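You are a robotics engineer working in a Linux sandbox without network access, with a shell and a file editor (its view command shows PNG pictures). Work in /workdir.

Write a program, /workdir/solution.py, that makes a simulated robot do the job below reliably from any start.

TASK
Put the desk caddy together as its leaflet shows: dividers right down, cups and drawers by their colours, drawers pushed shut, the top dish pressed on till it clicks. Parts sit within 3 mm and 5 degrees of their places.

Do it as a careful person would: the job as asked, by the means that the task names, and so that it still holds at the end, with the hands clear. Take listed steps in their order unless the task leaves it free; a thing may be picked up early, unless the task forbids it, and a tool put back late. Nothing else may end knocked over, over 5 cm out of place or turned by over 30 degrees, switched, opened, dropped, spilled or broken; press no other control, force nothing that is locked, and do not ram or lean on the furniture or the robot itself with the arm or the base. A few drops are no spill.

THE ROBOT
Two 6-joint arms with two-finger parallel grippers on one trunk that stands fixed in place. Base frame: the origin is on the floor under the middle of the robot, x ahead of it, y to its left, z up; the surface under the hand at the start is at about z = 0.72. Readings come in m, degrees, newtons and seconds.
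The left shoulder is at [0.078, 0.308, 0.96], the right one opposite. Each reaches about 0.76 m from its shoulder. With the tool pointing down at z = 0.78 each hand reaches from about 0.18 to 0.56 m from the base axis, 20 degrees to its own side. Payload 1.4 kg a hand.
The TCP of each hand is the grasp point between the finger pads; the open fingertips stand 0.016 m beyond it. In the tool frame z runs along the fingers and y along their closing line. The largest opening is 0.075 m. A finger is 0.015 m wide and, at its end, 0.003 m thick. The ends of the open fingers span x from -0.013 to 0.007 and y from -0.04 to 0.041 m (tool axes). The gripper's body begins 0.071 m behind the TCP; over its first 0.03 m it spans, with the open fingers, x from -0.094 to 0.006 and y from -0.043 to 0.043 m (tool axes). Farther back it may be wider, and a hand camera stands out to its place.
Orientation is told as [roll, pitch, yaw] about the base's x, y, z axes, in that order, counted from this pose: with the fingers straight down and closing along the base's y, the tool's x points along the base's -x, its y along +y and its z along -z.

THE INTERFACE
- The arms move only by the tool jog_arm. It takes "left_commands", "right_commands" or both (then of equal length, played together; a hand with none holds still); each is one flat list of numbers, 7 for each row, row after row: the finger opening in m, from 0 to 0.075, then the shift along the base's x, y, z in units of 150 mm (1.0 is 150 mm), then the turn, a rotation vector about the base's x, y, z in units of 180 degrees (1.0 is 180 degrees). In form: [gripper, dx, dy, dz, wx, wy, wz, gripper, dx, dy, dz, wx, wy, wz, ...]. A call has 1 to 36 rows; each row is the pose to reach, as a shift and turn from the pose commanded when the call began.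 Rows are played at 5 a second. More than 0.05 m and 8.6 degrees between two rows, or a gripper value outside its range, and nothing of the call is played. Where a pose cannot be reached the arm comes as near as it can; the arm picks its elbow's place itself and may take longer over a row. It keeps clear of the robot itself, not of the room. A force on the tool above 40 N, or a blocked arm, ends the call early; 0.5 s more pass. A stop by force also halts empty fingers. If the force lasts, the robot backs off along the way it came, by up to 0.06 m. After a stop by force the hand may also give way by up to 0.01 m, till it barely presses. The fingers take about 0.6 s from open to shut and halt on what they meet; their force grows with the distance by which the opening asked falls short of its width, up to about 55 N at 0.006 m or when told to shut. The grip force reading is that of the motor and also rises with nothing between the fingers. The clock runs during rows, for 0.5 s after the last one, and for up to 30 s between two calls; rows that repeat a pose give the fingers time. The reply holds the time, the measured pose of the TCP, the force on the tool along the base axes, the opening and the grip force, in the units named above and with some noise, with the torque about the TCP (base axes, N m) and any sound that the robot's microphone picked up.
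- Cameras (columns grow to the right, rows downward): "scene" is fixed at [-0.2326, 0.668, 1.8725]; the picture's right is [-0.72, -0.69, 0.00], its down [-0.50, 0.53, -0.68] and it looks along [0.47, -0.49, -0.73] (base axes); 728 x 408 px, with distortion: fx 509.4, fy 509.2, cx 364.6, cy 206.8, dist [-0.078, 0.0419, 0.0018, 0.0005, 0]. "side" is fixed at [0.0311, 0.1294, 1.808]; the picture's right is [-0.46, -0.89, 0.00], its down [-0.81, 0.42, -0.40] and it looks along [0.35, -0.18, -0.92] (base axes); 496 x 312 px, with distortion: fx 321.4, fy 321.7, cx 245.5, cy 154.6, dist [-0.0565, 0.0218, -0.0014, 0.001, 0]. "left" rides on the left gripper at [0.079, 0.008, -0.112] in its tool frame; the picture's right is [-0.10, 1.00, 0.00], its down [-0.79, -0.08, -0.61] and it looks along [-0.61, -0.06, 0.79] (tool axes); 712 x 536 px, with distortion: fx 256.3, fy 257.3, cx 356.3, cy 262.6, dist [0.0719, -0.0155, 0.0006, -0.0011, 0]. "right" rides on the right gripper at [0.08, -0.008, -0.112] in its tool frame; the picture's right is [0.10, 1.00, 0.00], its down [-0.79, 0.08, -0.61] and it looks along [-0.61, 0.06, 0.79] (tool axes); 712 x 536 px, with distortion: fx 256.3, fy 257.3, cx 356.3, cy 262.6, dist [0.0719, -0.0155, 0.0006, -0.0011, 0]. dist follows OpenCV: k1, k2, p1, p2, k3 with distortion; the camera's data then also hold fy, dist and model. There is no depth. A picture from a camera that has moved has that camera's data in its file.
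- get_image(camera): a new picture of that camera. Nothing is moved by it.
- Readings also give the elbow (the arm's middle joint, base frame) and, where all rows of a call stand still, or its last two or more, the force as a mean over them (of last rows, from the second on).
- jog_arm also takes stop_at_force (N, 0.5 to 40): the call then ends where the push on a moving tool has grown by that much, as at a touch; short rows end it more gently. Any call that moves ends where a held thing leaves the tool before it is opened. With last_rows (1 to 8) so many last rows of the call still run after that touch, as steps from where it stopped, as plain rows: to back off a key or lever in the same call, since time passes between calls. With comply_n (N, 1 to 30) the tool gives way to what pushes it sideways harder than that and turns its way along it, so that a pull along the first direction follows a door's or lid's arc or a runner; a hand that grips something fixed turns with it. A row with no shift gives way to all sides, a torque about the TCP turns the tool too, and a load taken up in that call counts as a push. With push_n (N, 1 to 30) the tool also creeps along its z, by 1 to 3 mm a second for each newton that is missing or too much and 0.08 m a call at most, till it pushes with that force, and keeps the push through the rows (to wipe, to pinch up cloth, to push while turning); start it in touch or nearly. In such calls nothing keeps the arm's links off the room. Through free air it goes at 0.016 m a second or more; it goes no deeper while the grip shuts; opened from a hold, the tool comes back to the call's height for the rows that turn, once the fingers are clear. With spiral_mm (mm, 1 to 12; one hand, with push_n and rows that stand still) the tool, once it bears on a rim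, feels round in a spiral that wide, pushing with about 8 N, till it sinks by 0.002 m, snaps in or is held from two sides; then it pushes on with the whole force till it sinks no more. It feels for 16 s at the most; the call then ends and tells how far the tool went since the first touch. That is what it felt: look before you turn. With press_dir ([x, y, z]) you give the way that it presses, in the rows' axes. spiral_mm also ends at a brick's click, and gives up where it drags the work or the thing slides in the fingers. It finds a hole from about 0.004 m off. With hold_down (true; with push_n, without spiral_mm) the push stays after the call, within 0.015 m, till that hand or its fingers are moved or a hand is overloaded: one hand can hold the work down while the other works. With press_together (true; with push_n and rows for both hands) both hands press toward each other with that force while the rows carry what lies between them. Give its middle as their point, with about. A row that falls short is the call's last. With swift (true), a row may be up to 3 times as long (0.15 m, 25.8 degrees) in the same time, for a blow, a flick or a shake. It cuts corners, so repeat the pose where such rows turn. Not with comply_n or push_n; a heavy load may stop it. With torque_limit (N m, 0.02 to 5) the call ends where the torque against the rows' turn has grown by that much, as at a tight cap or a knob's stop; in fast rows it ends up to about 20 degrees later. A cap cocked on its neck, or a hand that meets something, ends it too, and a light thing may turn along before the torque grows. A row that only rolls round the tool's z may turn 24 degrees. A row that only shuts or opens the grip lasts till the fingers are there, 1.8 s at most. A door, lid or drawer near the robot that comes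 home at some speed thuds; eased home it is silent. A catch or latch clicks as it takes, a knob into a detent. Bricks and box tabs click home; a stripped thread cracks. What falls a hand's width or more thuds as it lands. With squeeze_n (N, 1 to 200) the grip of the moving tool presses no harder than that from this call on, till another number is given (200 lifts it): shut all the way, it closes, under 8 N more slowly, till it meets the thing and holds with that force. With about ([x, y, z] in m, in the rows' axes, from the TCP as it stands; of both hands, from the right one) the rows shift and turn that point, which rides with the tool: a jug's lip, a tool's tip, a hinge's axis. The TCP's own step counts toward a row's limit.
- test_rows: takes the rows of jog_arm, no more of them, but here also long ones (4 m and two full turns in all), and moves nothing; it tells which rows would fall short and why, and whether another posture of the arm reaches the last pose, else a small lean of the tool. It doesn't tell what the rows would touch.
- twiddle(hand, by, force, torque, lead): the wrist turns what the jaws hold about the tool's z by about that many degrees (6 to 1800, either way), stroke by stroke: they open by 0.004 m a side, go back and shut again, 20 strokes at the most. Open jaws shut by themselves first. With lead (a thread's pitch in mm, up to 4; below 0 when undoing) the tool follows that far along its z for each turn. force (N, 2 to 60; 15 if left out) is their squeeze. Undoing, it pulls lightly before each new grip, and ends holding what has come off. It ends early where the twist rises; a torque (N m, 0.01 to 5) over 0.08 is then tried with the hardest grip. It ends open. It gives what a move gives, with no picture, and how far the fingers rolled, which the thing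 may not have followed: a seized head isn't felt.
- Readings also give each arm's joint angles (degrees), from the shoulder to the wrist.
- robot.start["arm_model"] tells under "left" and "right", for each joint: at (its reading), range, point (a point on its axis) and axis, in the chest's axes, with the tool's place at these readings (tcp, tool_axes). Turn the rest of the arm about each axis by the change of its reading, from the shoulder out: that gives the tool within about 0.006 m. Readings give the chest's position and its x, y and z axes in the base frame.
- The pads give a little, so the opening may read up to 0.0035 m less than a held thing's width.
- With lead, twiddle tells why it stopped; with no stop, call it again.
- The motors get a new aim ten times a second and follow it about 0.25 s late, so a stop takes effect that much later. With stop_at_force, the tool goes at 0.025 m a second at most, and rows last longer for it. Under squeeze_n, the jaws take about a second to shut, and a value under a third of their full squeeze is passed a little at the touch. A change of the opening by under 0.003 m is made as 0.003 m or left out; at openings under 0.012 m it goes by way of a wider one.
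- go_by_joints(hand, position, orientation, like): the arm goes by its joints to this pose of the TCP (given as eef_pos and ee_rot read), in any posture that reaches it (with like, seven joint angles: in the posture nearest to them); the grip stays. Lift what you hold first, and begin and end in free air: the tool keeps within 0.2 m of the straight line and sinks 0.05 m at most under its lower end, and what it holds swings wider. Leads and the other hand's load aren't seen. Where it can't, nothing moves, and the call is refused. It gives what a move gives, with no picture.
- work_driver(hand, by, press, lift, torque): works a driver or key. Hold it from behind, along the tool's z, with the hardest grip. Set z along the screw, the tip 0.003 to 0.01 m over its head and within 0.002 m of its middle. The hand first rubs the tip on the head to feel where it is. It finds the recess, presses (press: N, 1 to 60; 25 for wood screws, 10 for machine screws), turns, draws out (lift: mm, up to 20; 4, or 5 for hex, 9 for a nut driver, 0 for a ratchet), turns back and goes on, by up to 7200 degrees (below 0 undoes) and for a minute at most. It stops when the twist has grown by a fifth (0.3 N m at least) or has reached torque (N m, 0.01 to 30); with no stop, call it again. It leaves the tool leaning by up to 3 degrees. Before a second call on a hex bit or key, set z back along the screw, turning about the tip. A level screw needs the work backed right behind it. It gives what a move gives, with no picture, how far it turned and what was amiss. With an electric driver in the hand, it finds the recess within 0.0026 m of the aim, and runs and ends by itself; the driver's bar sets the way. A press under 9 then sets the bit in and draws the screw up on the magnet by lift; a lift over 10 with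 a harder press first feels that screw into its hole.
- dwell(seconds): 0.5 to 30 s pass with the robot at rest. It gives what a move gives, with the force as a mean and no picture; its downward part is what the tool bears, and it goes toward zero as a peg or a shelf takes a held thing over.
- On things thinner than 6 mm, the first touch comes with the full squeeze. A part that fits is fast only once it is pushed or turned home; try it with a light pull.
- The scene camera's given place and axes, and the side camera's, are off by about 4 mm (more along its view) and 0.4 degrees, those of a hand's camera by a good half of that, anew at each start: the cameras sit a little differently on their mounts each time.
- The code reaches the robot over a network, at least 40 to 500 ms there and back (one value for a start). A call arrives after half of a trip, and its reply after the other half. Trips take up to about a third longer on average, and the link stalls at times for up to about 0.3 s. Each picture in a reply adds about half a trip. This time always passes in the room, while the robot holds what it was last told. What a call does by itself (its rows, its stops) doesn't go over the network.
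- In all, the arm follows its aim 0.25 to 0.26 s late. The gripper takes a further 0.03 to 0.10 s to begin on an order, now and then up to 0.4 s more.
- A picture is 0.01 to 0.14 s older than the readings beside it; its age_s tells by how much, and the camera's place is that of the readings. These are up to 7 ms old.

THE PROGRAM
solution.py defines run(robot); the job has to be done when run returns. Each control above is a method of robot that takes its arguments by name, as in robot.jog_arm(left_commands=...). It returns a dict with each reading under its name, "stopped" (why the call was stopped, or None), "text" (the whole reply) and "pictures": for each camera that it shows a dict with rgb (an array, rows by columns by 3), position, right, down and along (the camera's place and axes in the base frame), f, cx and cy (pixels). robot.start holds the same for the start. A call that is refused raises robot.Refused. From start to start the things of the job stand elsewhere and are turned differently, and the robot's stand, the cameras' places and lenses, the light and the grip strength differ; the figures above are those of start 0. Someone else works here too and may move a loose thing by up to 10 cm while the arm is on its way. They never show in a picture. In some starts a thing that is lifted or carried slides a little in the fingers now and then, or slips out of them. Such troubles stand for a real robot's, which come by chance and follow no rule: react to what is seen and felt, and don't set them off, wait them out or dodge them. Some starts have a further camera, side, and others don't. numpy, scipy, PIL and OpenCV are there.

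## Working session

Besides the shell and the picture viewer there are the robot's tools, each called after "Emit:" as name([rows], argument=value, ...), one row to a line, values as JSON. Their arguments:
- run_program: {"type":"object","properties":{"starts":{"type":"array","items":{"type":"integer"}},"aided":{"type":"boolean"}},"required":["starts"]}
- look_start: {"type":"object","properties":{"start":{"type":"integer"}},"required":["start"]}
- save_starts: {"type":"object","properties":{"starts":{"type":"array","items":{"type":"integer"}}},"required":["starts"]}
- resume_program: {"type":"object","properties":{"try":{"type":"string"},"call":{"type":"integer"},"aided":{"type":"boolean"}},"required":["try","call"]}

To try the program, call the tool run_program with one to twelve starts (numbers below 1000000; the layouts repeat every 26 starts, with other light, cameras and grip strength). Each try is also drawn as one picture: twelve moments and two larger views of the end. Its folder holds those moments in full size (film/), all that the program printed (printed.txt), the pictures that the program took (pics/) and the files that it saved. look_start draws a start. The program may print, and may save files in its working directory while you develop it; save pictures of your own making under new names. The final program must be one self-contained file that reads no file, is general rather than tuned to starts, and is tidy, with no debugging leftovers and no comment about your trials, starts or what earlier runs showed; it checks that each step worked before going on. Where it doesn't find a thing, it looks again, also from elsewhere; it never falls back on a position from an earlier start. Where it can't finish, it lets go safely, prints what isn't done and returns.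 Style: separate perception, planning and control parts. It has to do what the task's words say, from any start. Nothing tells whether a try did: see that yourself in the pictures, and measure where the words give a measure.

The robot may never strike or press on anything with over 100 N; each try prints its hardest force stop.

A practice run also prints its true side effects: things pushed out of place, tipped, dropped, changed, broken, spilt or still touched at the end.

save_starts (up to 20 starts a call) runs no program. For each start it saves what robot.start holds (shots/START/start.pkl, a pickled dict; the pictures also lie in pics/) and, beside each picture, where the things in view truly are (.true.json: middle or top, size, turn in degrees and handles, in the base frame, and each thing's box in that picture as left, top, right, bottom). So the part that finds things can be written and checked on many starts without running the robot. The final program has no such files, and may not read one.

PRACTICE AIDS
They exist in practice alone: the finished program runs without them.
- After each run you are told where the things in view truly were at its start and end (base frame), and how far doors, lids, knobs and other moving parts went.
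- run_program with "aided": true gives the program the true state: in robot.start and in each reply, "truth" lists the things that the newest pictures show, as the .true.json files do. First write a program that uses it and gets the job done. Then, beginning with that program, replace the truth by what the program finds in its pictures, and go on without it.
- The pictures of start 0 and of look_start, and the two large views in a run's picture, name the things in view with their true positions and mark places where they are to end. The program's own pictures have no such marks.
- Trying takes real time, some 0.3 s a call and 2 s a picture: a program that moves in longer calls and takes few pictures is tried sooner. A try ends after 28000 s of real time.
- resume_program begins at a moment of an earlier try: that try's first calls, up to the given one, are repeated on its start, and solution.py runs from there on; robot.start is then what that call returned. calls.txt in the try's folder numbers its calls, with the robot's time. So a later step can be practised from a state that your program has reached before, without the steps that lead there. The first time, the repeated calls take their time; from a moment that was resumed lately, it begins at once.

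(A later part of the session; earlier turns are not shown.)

```bash
cd /workdir; mkdir -p view; cat > tools_summary.py <<'E'
import json,glob,pickle,numpy as np
for s in range(26):
    d=pickle.load(open(f'shots/{s}/start.pkl','rb'))
    th={}
    for f in glob.glob(f'shots/{s}/pics/*.true.json'):
        for t in json.load(open(f))['things']:
            th[(t['name'],tuple(t.get('centre',[0])))]=t
    print('== start',s,list(d['pictures']),d['left_eef_pos'],d['right_eef_pos'],d['chest position'], np.round(d['pictures']['scene']['position'],2))
    for k,t in th.items():
        print('   ',t['name'],t.get('centre'),t.get('size'),t.get('yaw'),t.get('foot_top_z'),{a:b for a,b in t.items() if a not in('name','centre','size','yaw','foot_top_z','box','tilt','corners','own_corners')})
E
python3 tools_summary.py | head -230
```

```text
== start 0 ['scene', 'right', 'left', 'side'] [0.2912, 0.4171, 0.9633] [0.3089, -0.245, 0.9973] [-0.0001, -0.0002, 0.9602] [-0.23  0.67  1.87]
    caddy body [0.562, -0.061, 0.77] [0.24, 0.12, 0.1] -96.0 [0.72, 0.82] {}
    low long divider [0.542, -0.314, 0.751] [0.176, 0.003, 0.054] -91.0 [0.724, 0.778] {}
    tall long divider [0.592, -0.315, 0.759] [0.176, 0.003, 0.07] -91.0 [0.724, 0.794] {}
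    sloped cross divider [0.451, -0.278, 0.762] [0.003, 0.113, 0.076] -91.0 [0.724, 0.8] {}
    sloped cross divider [0.45, -0.348, 0.762] [0.003, 0.113, 0.076] -91.0 [0.724, 0.8] {}
    blue pen cup [0.341, -0.266, 0.773] [0.054, 0.034, 0.098] -91.0 [0.724, 0.822] {}
    pink clip cup [0.339, -0.356, 0.761] [0.054, 0.034, 0.074] -91.0 [0.724, 0.798] {}
    red caddy drawer [0.364, 0.278, 0.737] [0.053, 0.128, 0.026] -93.0 [0.724, 0.75] {}
    yellow caddy drawer [0.36, 0.192, 0.737] [0.053, 0.128, 0.026] -93.0 [0.724, 0.75] {}
    green caddy drawer [0.519, 0.27, 0.737] [0.053, 0.128, 0.026] -93.0 [0.724, 0.75] {}
    caddy top dish [0.518, 0.184, 0.735] [0.053, 0.113, 0.022] -93.0 [0.724, 0.746] {}
    caddy dividers tray [0.462, -0.313, 0.729] [0.2, 0.33, 0.018] -91.0 [0.72, 0.738] {}
    caddy drawers tray [0.438, 0.231, 0.725] [0.2, 0.33, 0.011] -93.0 [0.72, 0.731] {}
    packet of large gloves [0.611, 0.442, 0.723] None None None {'top_z': 0.729, 'lies_open': 0.75}
== start 1 ['scene', 'right', 'left', 'side'] [0.3236, 0.0842, 0.9642] [0.2339, -0.4968, 0.9626] [-0.0002, -0.0, 0.9599] [0.08 0.58 1.92]
    caddy body [0.514, -0.027, 0.77] [0.24, 0.12, 0.1] -94.0 [0.72, 0.82] {}
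    low long divider [0.573, -0.285, 0.751] [0.176, 0.003, 0.054] -77.0 [0.724, 0.778] {}
    tall long divider [0.622, -0.274, 0.759] [0.176, 0.003, 0.07] -77.0 [0.724, 0.794] {}
    sloped cross divider [0.475, -0.272, 0.762] [0.003, 0.113, 0.076] -77.0 [0.724, 0.8] {}
    sloped cross divider [0.491, -0.34, 0.762] [0.003, 0.113, 0.076] -77.0 [0.724, 0.8] {}
    blue pen cup [0.366, -0.286, 0.773] [0.054, 0.034, 0.098] -77.0 [0.724, 0.822] {}
    pink clip cup [0.386, -0.374, 0.761] [0.054, 0.034, 0.074] -77.0 [0.724, 0.798] {}
    red caddy drawer [0.384, 0.287, 0.737] [0.053, 0.128, 0.026] -90.0 [0.724, 0.75] {}
    yellow caddy drawer [0.384, 0.201, 0.737] [0.053, 0.128, 0.026] -90.0 [0.724, 0.75] {}
    green caddy drawer [0.539, 0.287, 0.737] [0.053, 0.128, 0.026] -90.0 [0.724, 0.75] {}
    caddy top dish [0.542, 0.201, 0.735] [0.053, 0.113, 0.022] -90.0 [0.724, 0.746] {}
    caddy drawers tray [0.46, 0.244, 0.725] [0.2, 0.33, 0.011] -90.0 [0.72, 0.731] {}
    caddy dividers tray [0.495, -0.303, 0.729] [0.2, 0.33, 0.018] -77.0 [0.72, 0.738] {}
    loose stack of plastic gloves [0.584, -0.548, 0.723] None None None {'top_z': 0.726, 'lies_open': 1.0}
== start 2 ['scene', 'right', 'left', 'side'] [0.3197, 0.0919, 0.9649] [0.3414, -0.27, 0.9644] [0.0, -0.0001, 0.9598] [0.59 0.67 1.48]
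    caddy body [0.502, -0.039, 0.77] [0.24, 0.12, 0.1] -95.0 [0.72, 0.82] {}
    low long divider [0.557, -0.303, 0.751] [0.176, 0.003, 0.054] -79.0 [0.724, 0.778] {}
    tall long divider [0.606, -0.294, 0.759] [0.176, 0.003, 0.07] -79.0 [0.724, 0.794] {}
    sloped cross divider [0.46, -0.286, 0.762] [0.003, 0.113, 0.076] -79.0 [0.724, 0.8] {}
    sloped cross divider [0.473, -0.355, 0.762] [0.003, 0.113, 0.076] -79.0 [0.724, 0.8] {}
    blue pen cup [0.35, -0.297, 0.773] [0.054, 0.034, 0.098] -79.0 [0.724, 0.822] {}
    pink clip cup [0.367, -0.385, 0.761] [0.054, 0.034, 0.074] -79.0 [0.724, 0.798] {}
    red caddy drawer [0.414, 0.263, 0.737] [0.053, 0.128, 0.026] -85.0 [0.724, 0.75] {}
    yellow caddy drawer [0.421, 0.177, 0.737] [0.053, 0.128, 0.026] -85.0 [0.724, 0.75] {}
    green caddy drawer [0.568, 0.276, 0.737] [0.053, 0.128, 0.026] -85.0 [0.724, 0.75] {}
    caddy top dish [0.578, 0.19, 0.735] [0.053, 0.113, 0.022] -85.0 [0.724, 0.746] {}
    caddy dividers tray [0.478, -0.318, 0.729] [0.2, 0.33, 0.018] -79.0 [0.72, 0.738] {}
    caddy drawers tray [0.493, 0.226, 0.725] [0.2, 0.33, 0.011] -85.0 [0.72, 0.731] {}
    loose stack of plastic gloves [0.584, -0.548, 0.723] None None None {'top_z': 0.726, 'lies_open': 1.0}
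== start 3 ['scene', 'right', 'left', 'side'] [0.2854, 0.4254, 0.9608] [0.2329, -0.4978, 0.9632] [0.0, 0.0003, 0.9601] [0.65 1.07 1.57]
    caddy body [0.526, -0.026, 0.77] [0.24, 0.12, 0.1] -86.0 [0.72, 0.82] {}
    low long divider [0.564, -0.295, 0.751] [0.176, 0.003, 0.054] -96.0 [0.724, 0.778] {}
    tall long divider [0.614, -0.3, 0.759] [0.176, 0.003, 0.07] -96.0 [0.724, 0.794] {}
    sloped cross divider [0.476, -0.25, 0.762] [0.003, 0.113, 0.076] -96.0 [0.724, 0.8] {}
    sloped cross divider [0.469, -0.32, 0.762] [0.003, 0.113, 0.076] -96.0 [0.724, 0.8] {}
    blue pen cup [0.368, -0.229, 0.773] [0.054, 0.034, 0.098] -96.0 [0.724, 0.822] {}
    pink clip cup [0.358, -0.319, 0.761] [0.054, 0.034, 0.074] -96.0 [0.724, 0.798] {}
    red caddy drawer [0.374, 0.269, 0.737] [0.053, 0.128, 0.026] -92.0 [0.724, 0.75] {}
    yellow caddy drawer [0.371, 0.183, 0.737] [0.053, 0.128, 0.026] -92.0 [0.724, 0.75] {}
    green caddy drawer [0.529, 0.262, 0.737] [0.053, 0.128, 0.026] -92.0 [0.724, 0.75] {}
    caddy top dish [0.528, 0.176, 0.735] [0.053, 0.113, 0.022] -92.0 [0.724, 0.746] {}
    caddy drawers tray [0.448, 0.223, 0.725] [0.2, 0.33, 0.011] -92.0 [0.72, 0.731] {}
    packet of large gloves [0.611, 0.442, 0.723] None None None {'top_z': 0.729, 'lies_open': 0.75}
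    caddy dividers tray [0.484, -0.286, 0.729] [0.2, 0.33, 0.018] -96.0 [0.72, 0.738] {}
    loose stack of plastic gloves [0.584, -0.548, 0.723] None None None {'top_z': 0.726, 'lies_open': 1.0}
== start 4 ['scene', 'right', 'left', 'side'] [0.2844, 0.4267, 0.9616] [0.2341, -0.492, 1.0035] [-0.0001, -0.0, 0.9599] [0.55 0.6  1.6 ]
    caddy body [0.558, -0.029, 0.77] [0.24, 0.12, 0.1] -82.0 [0.72, 0.82] {}
    low long divider [0.565, -0.286, 0.751] [0.176, 0.003, 0.054] -83.0 [0.724, 0.778] {}
    tall long divider [0.615, -0.28, 0.759] [0.176, 0.003, 0.07] -83.0 [0.724, 0.794] {}
    sloped cross divider [0.47, -0.262, 0.762] [0.003, 0.113, 0.076] -83.0 [0.724, 0.8] {}
    sloped cross divider [0.478, -0.332, 0.762] [0.003, 0.113, 0.076] -83.0 [0.724, 0.8] {}
    blue pen cup [0.36, -0.265, 0.773] [0.054, 0.034, 0.098] -83.0 [0.724, 0.822] {}
    pink clip cup [0.37, -0.355, 0.761] [0.054, 0.034, 0.074] -83.0 [0.724, 0.798] {}
    red caddy drawer [0.418, 0.281, 0.737] [0.053, 0.128, 0.026] -94.0 [0.724, 0.75] {}
    yellow caddy drawer [0.412, 0.195, 0.737] [0.053, 0.128, 0.026] -94.0 [0.724, 0.75] {}
    green caddy drawer [0.573, 0.269, 0.737] [0.053, 0.128, 0.026] -94.0 [0.724, 0.75] {}
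    caddy top dish [0.569, 0.183, 0.735] [0.053, 0.113, 0.022] -94.0 [0.724, 0.746] {}
    caddy drawers tray [0.491, 0.232, 0.725] [0.2, 0.33, 0.011] -94.0 [0.72, 0.731] {}
    packet of large gloves [0.611, 0.442, 0.723] None None None {'top_z': 0.729, 'lies_open': 0.75}
    caddy dividers tray [0.486, -0.295, 0.729] [0.2, 0.33, 0.018] -83.0 [0.72, 0.738] {}
    loose stack of plastic gloves [0.584, -0.548, 0.723] None None None {'top_z': 0.726, 'lies_open': 1.0}
== start 5 ['scene', 'right', 'left', 'side'] [0.3244, 0.0871, 0.9643] [0.2276, -0.4973, 0.9983] [-0.0001, 0.0002, 0.9597] [0.08 0.58 1.9 ]
    caddy body [0.513, -0.043, 0.77] [0.24, 0.12, 0.1] -96.0 [0.72, 0.82] {}
    low long divider [0.584, -0.296, 0.751] [0.176, 0.003, 0.054] -87.0 [0.724, 0.778] {}
    tall long divider [0.634, -0.293, 0.759] [0.176, 0.003, 0.07] -87.0 [0.724, 0.794] {}
    sloped cross divider [0.49, -0.267, 0.762] [0.003, 0.113, 0.076] -87.0 [0.724, 0.8] {}
    sloped cross divider [0.494, -0.336, 0.762] [0.003, 0.113, 0.076] -87.0 [0.724, 0.8] {}
    blue pen cup [0.38, -0.263, 0.773] [0.054, 0.034, 0.098] -87.0 [0.724, 0.822] {}
    pink clip cup [0.385, -0.353, 0.761] [0.054, 0.034, 0.074] -87.0 [0.724, 0.798] {}
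    red caddy drawer [0.394, 0.261, 0.737] [0.053, 0.128, 0.026] -92.0 [0.724, 0.75] {}
    yellow caddy drawer [0.392, 0.175, 0.737] [0.053, 0.128, 0.026] -92.0 [0.724, 0.75] {}
    green caddy drawer [0.549, 0.256, 0.737] [0.053, 0.128, 0.026] -92.0 [0.724, 0.75] {}
    caddy top dish [0.55, 0.17, 0.735] [0.053, 0.113, 0.022] -92.0 [0.724, 0.746] {}
    caddy drawers tray [0.469, 0.215, 0.725] [0.2, 0.33, 0.011] -92.0 [0.72, 0.731] {}
    caddy dividers tray [0.504, -0.301, 0.729] [0.2, 0.33, 0.018] -87.0 [0.72, 0.738] {}
== start 6 ['scene', 'right', 'left', 'side'] [0.2994, 0.3956, 0.9627] [0.3325, -0.2617, 1.0083] [-0.0, 0.0001, 0.9602] [0.09 0.47 1.71]
    caddy body [0.463, -0.095, 0.77] [0.24, 0.12, 0.1] -124.0 [0.72, 0.82] {}
    low long divider [0.564, -0.363, 0.751] [0.176, 0.003, 0.054] -87.0 [0.724, 0.778] {}
    tall long divider [0.614, -0.361, 0.759] [0.176, 0.003, 0.07] -87.0 [0.724, 0.794] {}
    sloped cross divider [0.471, -0.333, 0.762] [0.003, 0.113, 0.076] -87.0 [0.724, 0.8] {}
    sloped cross divider [0.474, -0.403, 0.762] [0.003, 0.113, 0.076] -87.0 [0.724, 0.8] {}
    blue pen cup [0.36, -0.328, 0.773] [0.054, 0.034, 0.098] -87.0 [0.724, 0.822] {}
    pink clip cup [0.365, -0.418, 0.761] [0.054, 0.034, 0.074] -87.0 [0.724, 0.798] {}
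    red caddy drawer [0.406, 0.218, 0.737] [0.053, 0.128, 0.026] -85.0 [0.724, 0.75] {}
    yellow caddy drawer [0.413, 0.132, 0.737] [0.053, 0.128, 0.026] -85.0 [0.724, 0.75] {}
    green caddy drawer [0.56, 0.231, 0.737] [0.053, 0.128, 0.026] -85.0 [0.724, 0.75] {}
    caddy top dish [0.571, 0.146, 0.735] [0.053, 0.113, 0.022] -85.0 [0.724, 0.746] {}
    caddy dividers tray [0.484, -0.367, 0.729] [0.2, 0.33, 0.018] -87.0 [0.72, 0.738] {}
    caddy drawers tray [0.485, 0.182, 0.725] [0.2, 0.33, 0.011] -85.0 [0.72, 0.731] {}
    packet of large gloves [0.611, 0.392, 0.723] None None None {'top_z': 0.729, 'lies_open': 0.75}
== start 7 ['scene', 'right', 'left', 'side'] [0.2762, 0.4488, 0.9624] [0.2499, -0.4792, 0.9942] [-0.0002, -0.0001, 0.96] [0.79 0.7  1.47]
    caddy body [0.51, 0.021, 0.77] [0.24, 0.12, 0.1] -93.0 [0.72, 0.82] {}
    low long divider [0.599, -0.241, 0.751] [0.176, 0.003, 0.054] -81.0 [0.724, 0.778] {}
    tall long divider [0.648, -0.233, 0.759] [0.176, 0.003, 0.07] -81.0 [0.724, 0.794] {}
    sloped cross divider [0.502, -0.221, 0.762] [0.003, 0.113, 0.076] -81.0 [0.724, 0.8] {}
    sloped cross divider [0.513, -0.29, 0.762] [0.003, 0.113, 0.076] -81.0 [0.724, 0.8] {}
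    blue pen cup [0.392, -0.229, 0.773] [0.054, 0.034, 0.098] -81.0 [0.724, 0.822] {}
    pink clip cup [0.406, -0.318, 0.761] [0.054, 0.034, 0.074] -81.0 [0.724, 0.798] {}
    red caddy drawer [0.455, 0.323, 0.737] [0.053, 0.128, 0.026] -95.0 [0.724, 0.75] {}
    yellow caddy drawer [0.448, 0.238, 0.737] [0.053, 0.128, 0.026] -95.0 [0.724, 0.75] {}
    green caddy drawer [0.609, 0.31, 0.737] [0.053, 0.128, 0.026] -95.0 [0.724, 0.75] {}
    caddy top dish [0.605, 0.224, 0.735] [0.053, 0.113, 0.022] -95.0 [0.724, 0.746] {}
    caddy drawers tray [0.527, 0.274, 0.725] [0.2, 0.33, 0.011] -95.0 [0.72, 0.731] {}
    caddy dividers tray [0.52, -0.254, 0.729] [0.2, 0.33, 0.018] -81.0 [0.72, 0.738] {}
== start 8 ['scene', 'right', 'left', 'side'] [0.2869, 0.4227, 0.9876] [0.2289, -0.4961, 1.0047] [-0.0001, -0.0001, 0.9601] [0.83 0.99 1.63]
    caddy body [0.535, -0.032, 0.77] [0.24, 0.12, 0.1] -92.0 [0.72, 0.82] {}
    low long divider [0.579, -0.293, 0.751] [0.176, 0.003, 0.054] -76.0 [0.724, 0.778] {}
    tall long divider [0.628, -0.281, 0.759] [0.176, 0.003, 0.07] -76.0 [0.724, 0.794] {}
    sloped cross divider [0.482, -0.281, 0.762] [0.003, 0.113, 0.076] -76.0 [0.724, 0.8] {}
    sloped cross divider [0.498, -0.349, 0.762] [0.003, 0.113, 0.076] -76.0 [0.724, 0.8] {}
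    blue pen cup [0.372, -0.297, 0.773] [0.054, 0.034, 0.098] -76.0 [0.724, 0.822] {}
    pink clip cup [0.393, -0.384, 0.761] [0.054, 0.034, 0.074] -76.0 [0.724, 0.798] {}
    red caddy drawer [0.424, 0.267, 0.737] [0.053, 0.128, 0.026] -89.0 [0.724, 0.75] {}
    yellow caddy drawer [0.425, 0.181, 0.737] [0.053, 0.128, 0.026] -89.0 [0.724, 0.75] {}
    green caddy drawer [0.579, 0.269, 0.737] [0.053, 0.128, 0.026] -89.0 [0.724, 0.75] {}
    caddy top dish [0.583, 0.184, 0.735] [0.053, 0.113, 0.022] -89.0 [0.724, 0.746] {}
    caddy drawers tray [0.501, 0.225, 0.725] [0.2, 0.33, 0.011] -89.0 [0.72, 0.731] {}
    packet of large gloves [0.611, 0.442, 0.723] None None None {'top_z': 0.729, 'lies_open': 0.75}
    caddy dividers tray [0.501, -0.312, 0.729] [0.2, 0.33, 0.018] -76.0 [0.72, 0.738] {}
== start 9 ['scene', 'right', 'left', 'side'] [0.2908, 0.4206, 0.9853] [0.3247, -0.2233, 1.0005] [-0.0, -0.0001, 0.96] [0.59 0.72 1.53]
    caddy body [0.567, -0.035, 0.77] [0.24, 0.12, 0.1] -94.0 [0.72, 0.82] {}
    low long divider [0.543, -0.334, 0.751] [0.176, 0.003, 0.054] -98.0 [0.724, 0.778] {}
    tall long divider [0.593, -0.341, 0.759] [0.176, 0.003, 0.07] -98.0 [0.724, 0.794] {}
    sloped cross divider [0.457, -0.287, 0.762] [0.003, 0.113, 0.076] -98.0 [0.724, 0.8] {}
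    sloped cross divider [0.447, -0.357, 0.762] [0.003, 0.113, 0.076] -98.0 [0.724, 0.8] {}
    blue pen cup [0.349, -0.263, 0.773] [0.054, 0.034, 0.098] -98.0 [0.724, 0.822] {}
    pink clip cup [0.337, -0.352, 0.761] [0.054, 0.034, 0.074] -98.0 [0.724, 0.798] {}
    red caddy drawer [0.442, 0.259, 0.737] [0.053, 0.128, 0.026] -87.0 [0.724, 0.75] {}
    yellow caddy drawer [0.447, 0.173, 0.737] [0.053, 0.128, 0.026] -87.0 [0.724, 0.75] {}
    green caddy drawer [0.596, 0.268, 0.737] [0.053, 0.128, 0.026] -87.0 [0.724, 0.75] {}
    caddy top dish [0.604, 0.182, 0.735] [0.053, 0.113, 0.022] -87.0 [0.724, 0.746] {}
    caddy dividers tray [0.464, -0.324, 0.729] [0.2, 0.33, 0.018] -98.0 [0.72, 0.738] {}
    caddy drawers tray [0.52, 0.221, 0.725] [0.2, 0.33, 0.011] -87.0 [0.72, 0.731] {}
    packet of large gloves [0.611, 0.442, 0.723] None None None {'top_z': 0.729, 'lies_open': 0.75}
== start 10 ['scene', 'right', 'left', 'side'] [0.285, 0.4286, 0.9604] [0.2348, -0.4924, 1.0053] [-0.0001, -0.0001, 0.9601] [0.62 0.6  1.62]
    caddy body [0.522, -0.018, 0.77] [0.24, 0.12, 0.1] -87.0 [0.72, 0.82] {}
    low long divider [0.59, -0.277, 0.751] [0.176, 0.003, 0.054] -80.0 [0.724, 0.778] {}
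    tall long divider [0.64, -0.268, 0.759] [0.176, 0.003, 0.07] -80.0 [0.724, 0.794] {}
    sloped cross divider [0.494, -0.257, 0.762] [0.003, 0.113, 0.076] -80.0 [0.724, 0.8] {}
    sloped cross divider [0.505, -0.326, 0.762] [0.003, 0.113, 0.076] -80.0 [0.724, 0.8] {}
    blue pen cup [0.384, -0.266, 0.773] [0.054, 0.034, 0.098] -80.0 [0.724, 0.822] {}
    pink clip cup [0.399, -0.354, 0.761] [0.054, 0.034, 0.074] -80.0 [0.724, 0.798] {}
    red caddy drawer [0.39, 0.276, 0.737] [0.053, 0.128, 0.026] -92.0 [0.724, 0.75] {}
    yellow caddy drawer [0.387, 0.19, 0.737] [0.053, 0.128, 0.026] -92.0 [0.724, 0.75] {}
    green caddy drawer [0.545, 0.27, 0.737] [0.053, 0.128, 0.026] -92.0 [0.724, 0.75] {}
    caddy top dish [0.545, 0.184, 0.735] [0.053, 0.113, 0.022] -92.0 [0.724, 0.746] {}
    caddy drawers tray [0.464, 0.23, 0.725] [0.2, 0.33, 0.011] -92.0 [0.72, 0.731] {}
    packet of large gloves [0.611, 0.442, 0.723] None None None {'top_z': 0.729, 'lies_open': 0.75}
== start 11 ['scene', 'right', 'left', 'side'] [0.3188, 0.0945, 0.9643] [0.2268, -0.4979, 1.0282] [0.0001, 0.0001, 0.96] [0.01 0.61 1.88]
    caddy body [0.564, -0.042, 0.77] [0.24, 0.12, 0.1] -62.0 [0.72, 0.82] {}
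    low long divider [0.577, -0.34, 0.751] [0.176, 0.003, 0.054] -102.0 [0.724, 0.778] {}
    tall long divider [0.626, -0.35, 0.759] [0.176, 0.003, 0.07] -102.0 [0.724, 0.794] {}
    sloped cross divider [0.495, -0.287, 0.762] [0.003, 0.113, 0.076] -102.0 [0.724, 0.8] {}
    sloped cross divider [0.48, -0.356, 0.762] [0.003, 0.113, 0.076] -102.0 [0.724, 0.8] {}
    blue pen cup [0.389, -0.255, 0.773] [0.054, 0.034, 0.098] -102.0 [0.724, 0.822] {}
    pink clip cup [0.37, -0.343, 0.761] [0.054, 0.034, 0.074] -102.0 [0.724, 0.798] {}
    red caddy drawer [0.359, 0.284, 0.737] [0.053, 0.128, 0.026] -91.0 [0.724, 0.75] {}
    yellow caddy drawer [0.357, 0.198, 0.737] [0.053, 0.128, 0.026] -91.0 [0.724, 0.75] {}
    green caddy drawer [0.514, 0.281, 0.737] [0.053, 0.128, 0.026] -91.0 [0.724, 0.75] {}
    caddy top dish [0.515, 0.195, 0.735] [0.053, 0.113, 0.022] -91.0 [0.724, 0.746] {}
    caddy drawers tray [0.434, 0.239, 0.725] [0.2, 0.33, 0.011] -91.0 [0.72, 0.731] {}
    caddy dividers tray [0.499, -0.324, 0.729] [0.2, 0.33, 0.018] -102.0 [0.72, 0.738] {}
== start 12 ['scene', 'right', 'left', 'side'] [0.3193, 0.0914, 0.9649] [0.3559, -0.2709, 0.9638] [-0.0, -0.0001, 0.96] [-0.35  0.84  2.09]
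    caddy body [0.565, -0.049, 0.77] [0.24, 0.12, 0.1] -91.0 [0.72, 0.82] {}
    low long divider [0.572, -0.318, 0.751] [0.176, 0.003, 0.054] -90.0 [0.724, 0.778] {}
    tall long divider [0.622, -0.318, 0.759] [0.176, 0.003, 0.07] -90.0 [0.724, 0.794] {}
    sloped cross divider [0.481, -0.282, 0.762] [0.003, 0.113, 0.076] -90.0 [0.724, 0.8] {}
    sloped cross divider [0.48, -0.352, 0.762] [0.003, 0.113, 0.076] -90.0 [0.724, 0.8] {}
    blue pen cup [0.371, -0.272, 0.773] [0.054, 0.034, 0.098] -90.0 [0.724, 0.822] {}
    pink clip cup [0.37, -0.362, 0.761] [0.054, 0.034, 0.074] -90.0 [0.724, 0.798] {}
    red caddy drawer [0.393, 0.279, 0.737] [0.053, 0.128, 0.026] -90.0 [0.724, 0.75] {}
    yellow caddy drawer [0.393, 0.193, 0.737] [0.053, 0.128, 0.026] -90.0 [0.724, 0.75] {}
    green caddy drawer [0.548, 0.28, 0.737] [0.053, 0.128, 0.026] -90.0 [0.724, 0.75] {}
    caddy top dish [0.551, 0.194, 0.735] [0.053, 0.113, 0.022] -90.0 [0.724, 0.746] {}
    caddy dividers tray [0.492, -0.317, 0.729] [0.2, 0.33, 0.018] -90.0 [0.72, 0.738] {}
    caddy drawers tray [0.469, 0.236, 0.725] [0.2, 0.33, 0.011] -90.0 [0.72, 0.731] {}
    loose stack of plastic gloves [0.584, -0.548, 0.723] None None None {'top_z': 0.726, 'lies_open': 1.0}
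== start 13 ['scene', 'right', 'left', 'side'] [0.3213, 0.0918, 0.9667] [0.2317, -0.5004, 0.9895] [0.0001, 0.0001, 0.96] [-0.39  0.82  2.01]
    caddy body [0.547, -0.019, 0.77] [0.24, 0.12, 0.1] -88.0 [0.72, 0.82] {}
    low long divider [0.558, -0.296, 0.751] [0.176, 0.003, 0.054] -76.0 [0.724, 0.778] {}
    tall long divider [0.607, -0.285, 0.759] [0.176, 0.003, 0.07] -76.0 [0.724, 0.794] {}
    sloped cross divider [0.461, -0.284, 0.762] [0.003, 0.113, 0.076] -76.0 [0.724, 0.8] {}
    sloped cross divider [0.477, -0.352, 0.762] [0.003, 0.113, 0.076] -76.0 [0.724, 0.8] {}
    blue pen cup [0.351, -0.3, 0.773] [0.054, 0.034, 0.098] -76.0 [0.724, 0.822] {}
    pink clip cup [0.373, -0.387, 0.761] [0.054, 0.034, 0.074] -76.0 [0.724, 0.798] {}
    red caddy drawer [0.368, 0.266, 0.737] [0.053, 0.128, 0.026] -89.0 [0.724, 0.75] {}
    yellow caddy drawer [0.37, 0.18, 0.737] [0.053, 0.128, 0.026] -89.0 [0.724, 0.75] {}
    green caddy drawer [0.523, 0.269, 0.737] [0.053, 0.128, 0.026] -89.0 [0.724, 0.75] {}
    caddy top dish [0.528, 0.183, 0.735] [0.053, 0.113, 0.022] -89.0 [0.724, 0.746] {}
    caddy drawers tray [0.445, 0.224, 0.725] [0.2, 0.33, 0.011] -89.0 [0.72, 0.731] {}
    caddy dividers tray [0.481, -0.315, 0.729] [0.2, 0.33, 0.018] -76.0 [0.72, 0.738] {}
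    loose stack of plastic gloves [0.584, -0.548, 0.723] None None None {'top_z': 0.726, 'lies_open': 1.0}
== start 14 ['scene', 'right', 'left', 'side'] [0.2881, 0.4245, 0.9616] [0.2319, -0.499, 0.963] [-0.0001, -0.0002, 0.9599] [0.62 1.02 1.66]
    caddy body [0.502, -0.023, 0.77] [0.24, 0.12, 0.1] -97.0 [0.72, 0.82] {}
    low long divider [0.549, -0.318, 0.751] [0.176, 0.003, 0.054] -103.0 [0.724, 0.778] {}
    tall long divider [0.598, -0.329, 0.759] [0.176, 0.003, 0.07] -103.0 [0.724, 0.794] {}
    sloped cross divider [0.467, -0.264, 0.762] [0.003, 0.113, 0.076] -103.0 [0.724, 0.8] {}
    sloped cross divider [0.451, -0.332, 0.762] [0.003, 0.113, 0.076] -103.0 [0.724, 0.8] {}
    blue pen cup [0.362, -0.23, 0.773] [0.054, 0.034, 0.098] -103.0 [0.724, 0.822] {}
    pink clip cup [0.342, -0.317, 0.761] [0.054, 0.034, 0.074] -103.0 [0.724, 0.798] {}
    red caddy drawer [0.414, 0.274, 0.737] [0.053, 0.128, 0.026] -93.0 [0.724, 0.75] {}
    yellow caddy drawer [0.409, 0.189, 0.737] [0.053, 0.128, 0.026] -93.0 [0.724, 0.75] {}
    green caddy drawer [0.569, 0.266, 0.737] [0.053, 0.128, 0.026] -93.0 [0.724, 0.75] {}
    caddy top dish [0.567, 0.18, 0.735] [0.053, 0.113, 0.022] -93.0 [0.724, 0.746] {}
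    caddy drawers tray [0.488, 0.228, 0.725] [0.2, 0.33, 0.011] -93.0 [0.72, 0.731] {}
    caddy dividers tray [0.471, -0.3, 0.729] [0.2, 0.33, 0.018] -103.0 [0.72, 0.738] {}
    packet of large gloves [0.611, 0.442, 0.723] None None None {'top_z': 0.729, 'lies_open': 0.75}
    loose stack of plastic gloves [0.584, -0.548, 0.723] None None None {'top_z': 0.726, 'lies_open': 1.0}
== start 15 ['scene', 'right', 'left', 'side'] [0.2911, 0.4239, 0.962] [0.2276, -0.4973, 1.0275] [0.0001, 0.0001, 0.96] [0.76 0.65 1.48]
    caddy body [0.504, -0.049, 0.77] [0.24, 0.12, 0.1] -98.0 [0.72, 0.82] {}
    low long divider [0.566, -0.317, 0.751] [0.176, 0.003, 0.054] -95.0 [0.724, 0.778] {}
    tall long divider [0.616, -0.321, 0.759] [0.176, 0.003, 0.07] -95.0 [0.724, 0.794] {}
    sloped cross divider [0.477, -0.274, 0.762] [0.003, 0.113, 0.076] -95.0 [0.724, 0.8] {}
    sloped cross divider [0.471, -0.344, 0.762] [0.003, 0.113, 0.076] -95.0 [0.724, 0.8] {}Traceback (most recent call last):
  File "/workdir/tools_summary.py", line 10, in <module>
    print('   ',t['name'],t.get('centre'),t.get('size'),t.get('yaw'),t.get('foot_top_z'),{a:b for a,b in t.items() if a not in('name','centre','size','yaw','foot_top_z','box','tilt','corners','own_corners')})
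    ~~~~~^^^^^^^^^^^^^^^^^^^^^^^^^^^^^^^^^^^^^^^^^^^^^^^^^^^^^^^^^^^^^^^^^^^^^^^^^^^^^^^^^^^^^^^^^^^^^^^^^^^^^^^^^^^^^^^^^^^^^^^^^^^^^^^^^^^^^^^^^^^^^^^^^^^^^^^^^^^^^^^^^^^^^^^^^^^^^^^^^^^^^^^^^^^^^^^^^^^^^^^
BrokenPipeError: [Errno 32] Broken pipe
```

```bash
cd /workdir; cat > tools_summary.py <<'E'
import json,glob,pickle,numpy as np
for s in range(26):
    d=pickle.load(open(f'shots/{s}/start.pkl','rb'))
    th={}
    for f in glob.glob(f'shots/{s}/pics/*.true.json'):
        for t in json.load(open(f))['things']:
            th[t['name']]=t
    f=lambda n:(th[n]['centre'][:2],th[n]['yaw']) if n in th else None
    print(s,len(d['pictures']),'body',f('caddy body'),'div',f('caddy dividers tray'),'drw',f('caddy drawers tray'),th['caddy body']['foot_top_z'][0], [n for n in th if 'caddy' not in n and 'divider' not in n and 'cup' not in n], len(th))
E
python3 tools_summary.py
python3 - <<'E'
import cv2,numpy as np
ims=[cv2.imread(f'/workdir/shots/{s}/pics/000_scene.png') for s in range(6)]
print([i.shape for i in ims])
cv2.imwrite('/workdir/view/a.png',np.vstack([np.hstack(ims[i:i+2]) for i in (0,2,4)]))
E
```

```text
0 4 body ([0.562, -0.061], -96.0) div ([0.462, -0.313], -91.0) drw ([0.438, 0.231], -93.0) 0.72 ['packet of large gloves'] 13
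1 4 body ([0.514, -0.027], -94.0) div ([0.495, -0.303], -77.0) drw ([0.46, 0.244], -90.0) 0.72 ['loose stack of plastic gloves'] 13
2 4 body ([0.502, -0.039], -95.0) div ([0.478, -0.318], -79.0) drw ([0.493, 0.226], -85.0) 0.72 ['loose stack of plastic gloves'] 13
3 4 body ([0.526, -0.026], -86.0) div ([0.484, -0.286], -96.0) drw ([0.448, 0.223], -92.0) 0.72 ['packet of large gloves', 'loose stack of plastic gloves'] 14
4 4 body ([0.558, -0.029], -82.0) div ([0.486, -0.295], -83.0) drw ([0.491, 0.232], -94.0) 0.72 ['packet of large gloves', 'loose stack of plastic gloves'] 14
5 4 body ([0.513, -0.043], -96.0) div ([0.504, -0.301], -87.0) drw ([0.469, 0.215], -92.0) 0.72 [] 12
6 4 body ([0.463, -0.095], -124.0) div ([0.484, -0.367], -87.0) drw ([0.485, 0.182], -85.0) 0.72 ['packet of large gloves'] 13
7 4 body ([0.51, 0.021], -93.0) div ([0.52, -0.254], -81.0) drw ([0.527, 0.274], -95.0) 0.72 [] 12
8 4 body ([0.535, -0.032], -92.0) div ([0.501, -0.312], -76.0) drw ([0.501, 0.225], -89.0) 0.72 ['packet of large gloves'] 13
9 4 body ([0.567, -0.035], -94.0) div ([0.464, -0.324], -98.0) drw ([0.52, 0.221], -87.0) 0.72 ['packet of large gloves'] 13
10 4 body ([0.522, -0.018], -87.0) div None drw ([0.464, 0.23], -92.0) 0.72 ['packet of large gloves'] 12
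11 4 body ([0.564, -0.042], -62.0) div ([0.499, -0.324], -102.0) drw ([0.434, 0.239], -91.0) 0.72 [] 12
12 4 body ([0.565, -0.049], -91.0) div ([0.492, -0.317], -90.0) drw ([0.469, 0.236], -90.0) 0.72 ['loose stack of plastic gloves'] 13
13 4 body ([0.547, -0.019], -88.0) div ([0.481, -0.315], -76.0) drw ([0.445, 0.224], -89.0) 0.72 ['loose stack of plastic gloves'] 13
14 4 body ([0.502, -0.023], -97.0) div ([0.471, -0.3], -103.0) drw ([0.488, 0.228], -93.0) 0.72 ['packet of large gloves', 'loose stack of plastic gloves'] 14
15 4 body ([0.504, -0.049], -98.0) div ([0.486, -0.31], -95.0) drw ([0.508, 0.235], -93.0) 0.72 ['packet of large gloves'] 13
16 4 body ([0.537, -0.017], -94.0) div ([0.481, -0.311], -90.0) drw ([0.504, 0.234], -94.0) 0.72 [] 12
17 4 body ([0.547, -0.031], -88.0) div ([0.452, -0.296], -81.0) drw ([0.548, 0.228], -88.0) 0.72 ['packet of large gloves', 'loose stack of plastic gloves'] 14
18 4 body ([0.547, -0.015], -98.0) div ([0.503, -0.289], -100.0) drw ([0.465, 0.233], -92.0) 0.72 ['loose stack of plastic gloves'] 13
19 4 body ([0.504, -0.027], -91.0) div ([0.445, -0.278], -87.0) drw ([0.473, 0.223], -89.0) 0.72 ['loose stack of plastic gloves'] 13
20 4 body ([0.558, -0.034], -88.0) div ([0.506, -0.306], -103.0) drw ([0.468, 0.212], -90.0) 0.72 ['packet of large gloves', 'loose stack of plastic gloves'] 14
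21 4 body ([0.541, -0.032], -99.0) div ([0.456, -0.291], -95.0) drw ([0.482, 0.222], -93.0) 0.72 ['packet of large gloves'] 13
22 4 body ([0.521, -0.014], -108.0) div ([0.467, -0.297], -81.0) drw ([0.438, 0.239], -92.0) 0.72 ['loose stack of plastic gloves'] 13
23 4 body ([0.557, -0.021], -114.0) div ([0.513, -0.298], -86.0) drw ([0.469, 0.24], -91.0) 0.72 ['packet of large gloves'] 13
24 4 body ([0.567, -0.041], -82.0) div ([0.485, -0.3], -91.0) drw ([0.452, 0.234], -89.0) 0.72 ['packet of large gloves', 'loose stack of plastic gloves'] 14
25 4 body ([0.493, -0.036], -104.0) div ([0.492, -0.323], -96.0) drw ([0.449, 0.222], -93.0) 0.72 ['packet of large gloves'] 13
[(408, 728, 3), (408, 728, 3), (408, 728, 3), (408, 728, 3), (408, 728, 3), (408, 728, 3)]
```

View /workdir/view/a.png

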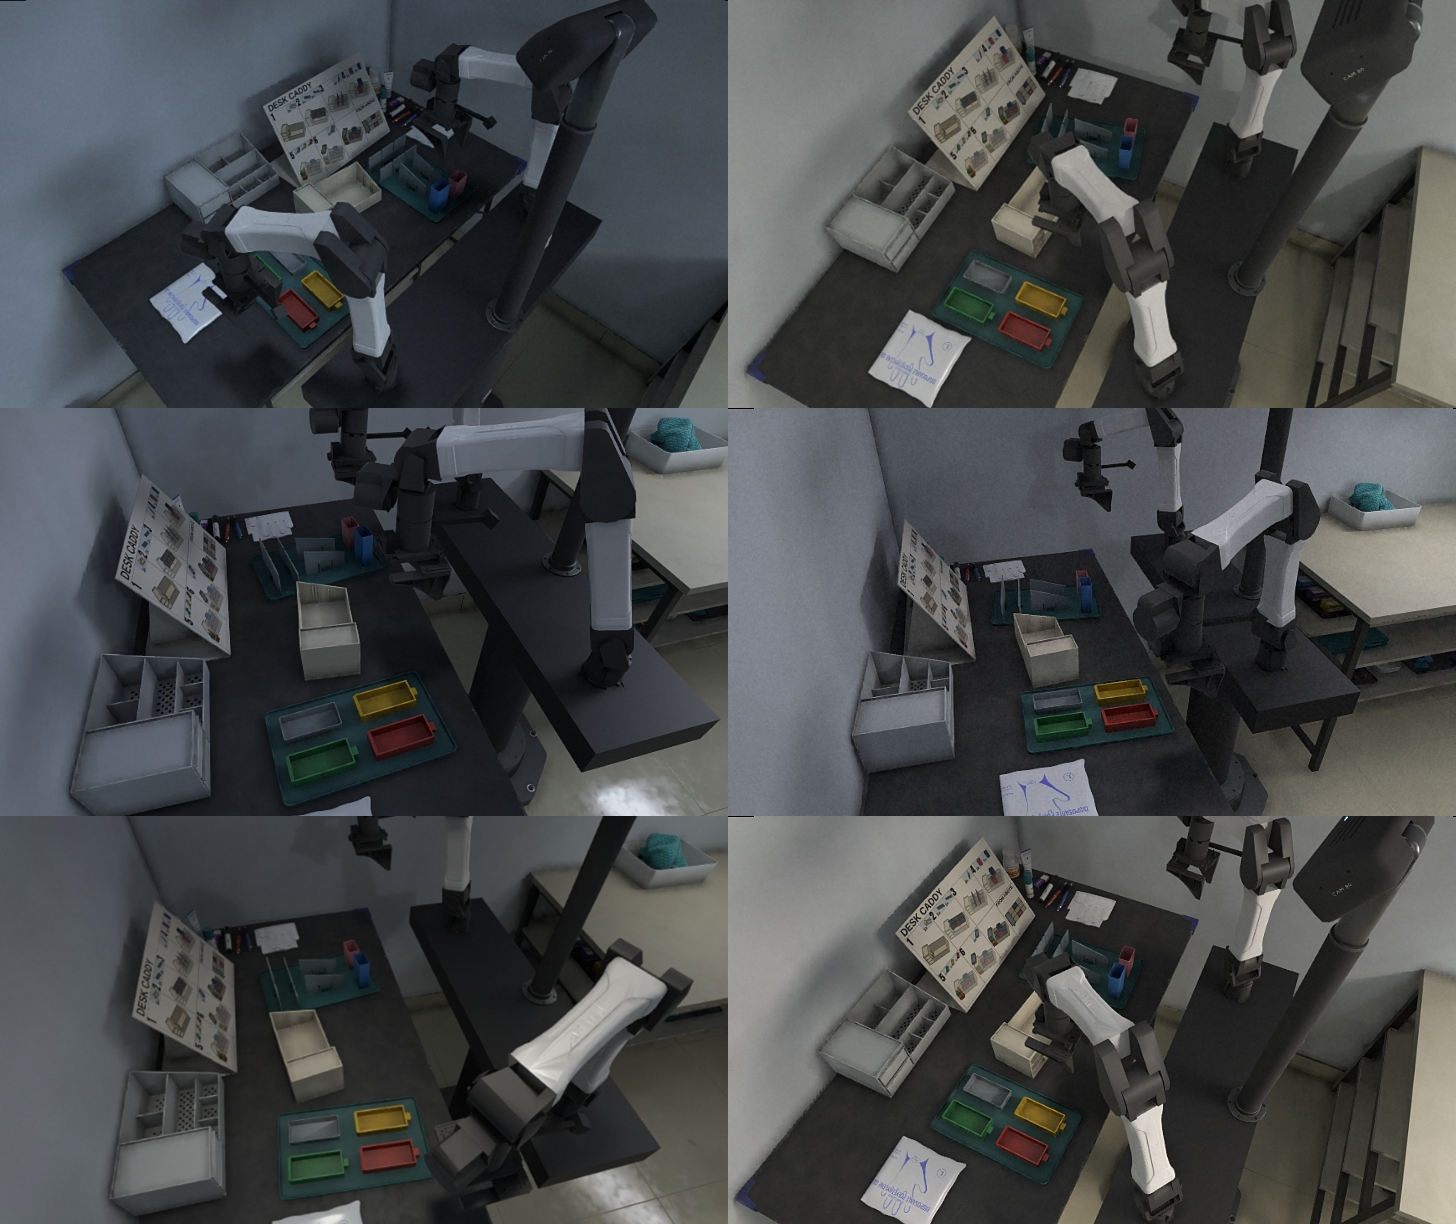

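Emit:
look_start(start=2)

```text
t: 0.0
left_eef_pos: [0.3197, 0.0919, 0.9649]
left_ee_rot: [-0.5, 0.0, -0.3]
left_ft_force: [-0.3, -0.3, 0.3]
left_torque: [0.01, -0.01, 0.02]
left_opening: 0.075
left_grip_force: 0.1
left_joint angles: [34.2, 21.0, 0.0, 83.0, 75.6, 89.6, 34.0]
left_elbow: [0.155, 0.2349, 1.206]
right_eef_pos: [0.3414, -0.27, 0.9644]
right_ee_rot: [0.4, 0.5, 0.0]
right_ft_force: [-0.3, -0.7, -0.1]
right_torque: [0.01, 0.0, -0.01]
right_opening: 0.075
right_grip_force: 0.1
right_joint angles: [5.1, 12.5, 0.0, 94.3, 73.7, 89.6, 5.1]
right_elbow: [0.137, -0.2931, 1.2179]
chest position: [0.0, -0.0001, 0.9598]
chest axes: [[1.0, -0.0002, 0.0], [0.0002, 1.0, 0.0], [0.0, 0.0, 1.0]]
pictures: runs/003_start2/pics/000_scene.png, runs/003_start2/pics/000_right.png, runs/003_start2/pics/000_left.png, runs/003_start2/pics/000_side.png
```

View /workdir/shots/2/pics/000_left.png

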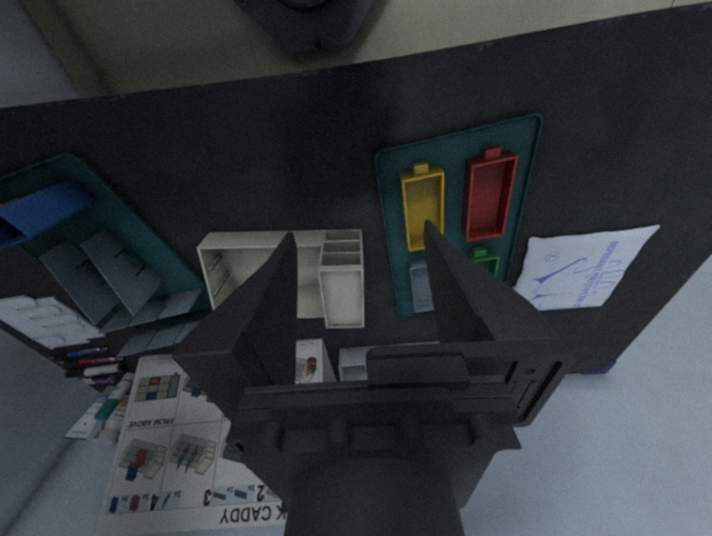

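```bash
cd /workdir; mkdir -p dev; cat > dev/geo.py <<'E'
import numpy as np, cv2, pickle, json
from scipy.spatial.transform import Rotation as Rot
def camK(p):
    return np.array([[p['f'],0,p['cx']],[0,p.get('fy',p['f']),p['cy']],[0,0,1.]]), np.array(p.get('dist',[0]*5),float)
def camR(p):
    R=np.array([p['right'],p['down'],p['along']],float).T
    u,_,v=np.linalg.svd(R); return u@v
def ray(p,uv):
    K,D=camK(p)
    n=cv2.undistortPointsIter(np.array(uv,float).reshape(-1,1,2),K,D,None,None,(3,50,1e-9)).reshape(-1,2)
    return np.c_[n,np.ones(len(n))]@camR(p).T
def onz(p,uv,z):
    d=ray(p,uv); o=np.array(p['position']); return o+d*((z-o[2])/d[:,2])[:,None]
def proj(p,X):
    K,D=camK(p); Xc=(np.array(X,float).reshape(-1,3)-np.array(p['position']))@camR(p)
    return cv2.projectPoints(Xc,np.zeros(3),np.zeros(3),K,D)[0].reshape(-1,2)
def tri(ps,uvs):
    A=np.zeros((3,3));b=np.zeros(3)
    for p,uv in zip(ps,uvs):
        d=ray(p,[uv])[0]; d/=np.linalg.norm(d); M=np.eye(3)-np.outer(d,d); A+=M; b+=M@np.array(p['position'])
    return np.linalg.solve(A,b)
def start(s): return pickle.load(open(f'/workdir/shots/{s}/start.pkl','rb'))
E
python3 - <<'E'
import sys; sys.path.insert(0,'/workdir/dev')
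from geo import *
p1=start(1)['pictures']['scene']; p4=start(4)['pictures']['scene']
for uv1,uv4 in [((997-728,17),(158,902-816)),((906-728,110),(131,1020-816)),((975-728,190),(236,1075-816)),((1046-728,92),(234,964-816))]:
    print(tri([p1,p4],[uv1,uv4]))
print(onz(p1,[(975-728,190),(1046-728,92)],0.72))
print(onz(p4,[(236,1075-816),(234,964-816)],0.72))
E
```

```text
[ 0.91725474 -0.52847712  0.92735086]
[ 0.93771553 -0.07886076  0.92102336]
[ 0.76424031 -0.06064018  0.66451554]
[ 0.7622449  -0.52565723  0.65822248]
[[ 0.73634585 -0.03535896  0.72      ]
 [ 0.73074505 -0.47377734  0.72      ]]
[[ 0.75018498 -0.01805075  0.72      ]
 [ 0.74734236 -0.44914588  0.72      ]]
```

```bash
cd /workdir; cat > dev/base0.py <<'E'
import numpy as np, pickle
from scipy.spatial.transform import Rotation as Rot
R0=np.diag([-1.,1,-1])
def rpy(r): return Rot.from_euler('xyz',r,degrees=True).as_matrix()@R0
class Rig:
    def __init__(s,robot):
        s.r=robot; s.last=robot.start; s.log=[]; s.grip={'left':.075,'right':.075}
        s.cmd={h:s.pose(h) for h in('left','right')}
    def pose(s,h): return np.array(s.last[h+'_eef_pos']),rpy(s.last[h+'_ee_rot'])
    def goto(s,h,p,R,g=None,step=.03,astep=7,hold=2,**kw):
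        p=np.array(p,float); g=s.grip[h] if g is None else g; s.grip[h]=g
        p0,Ra=s.cmd[h]; d=p-p0; w=Rot.from_matrix(R@Ra.T).as_rotvec(degrees=True)
        n=int(max(1,np.ceil(np.linalg.norm(d)/step),np.ceil(np.linalg.norm(w)/astep)))
        rows=[]
        for i in list(range(1,n+1))+[n]*hold: rows+=[g,*(d*i/n/.15),*(w*i/n/180)]
        s.last=s.r.jog_arm(**{h+'_commands':[float(v) for v in rows]},**kw); s.cmd[h]=(p,R)
        s.log.append(dict(kind='move',h=h,cmd=(p,R),rep=s.last))
        print('goto',h,np.round(p,4),'->',s.last[h+'_eef_pos'],s.last[h+'_ee_rot'],s.last[h+'_ft_force'],s.last['stopped'],'t',s.last['t'],list(s.last.get('pictures',{})))
        return s.last
    def pic(s,c):
        r=s.r.get_image(camera=c); s.log.append(dict(kind='pic',c=c,rep=r)); return r
    def save(s): pickle.dump(s.log,open('log.pkl','wb'))
E
cat dev/base0.py > solution.py; cat >> solution.py <<'E'
def run(robot):
    g=Rig(robot)
    print(dir(robot))
    r=g.goto('left',[.30,.35,1.0],rpy([0,0,0])); print(r['text']); print(r.keys())
    g.goto('right',[.45,-.25,1.05],rpy([0,-40,0]))
    r=g.pic('right'); print(r['text']); print(r.keys())
    for y in(-.15,-.33):
        g.goto('right',[.62,y,1.05],rpy([0,-60,0])); g.pic('right')
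        g.goto('right',[.64,y,.98],rpy([0,-55,0])); g.pic('right')
    g.goto('right',[.45,-.25,1.05],rpy([0,-20,0])); g.pic('right')
    g.goto('right',[.55,-.06,.95],rpy([0,-25,0])); g.pic('right')
    g.goto('right',[.55,-.06,.88],rpy([0,-25,0])); g.pic('right')
    g.goto('right',[.60,-.06,.88],rpy([0,0,0])); g.pic('right')
    g.goto('right',[.56,-.30,.90],rpy([0,-20,0])); g.pic('right')
    g.goto('right',[.56,-.30,.90],rpy([0,-20,70])); g.pic('right')
    g.goto('right',[.45,-.30,1.0],rpy([0,0,0])); g.pic('right')
    g.goto('left',[.45,.23,.88],rpy([0,-20,0])); g.pic('left')
    g.goto('left',[.55,.23,.83],rpy([0,-20,0])); g.pic('left')
    g.goto('left',[.45,.05,.90],rpy([0,-40,0])); g.pic('left')
    g.goto('left',[.42,.05,.86],rpy([0,-40,0])); g.pic('left')
    g.save()
E
```

```text
(no output)
```

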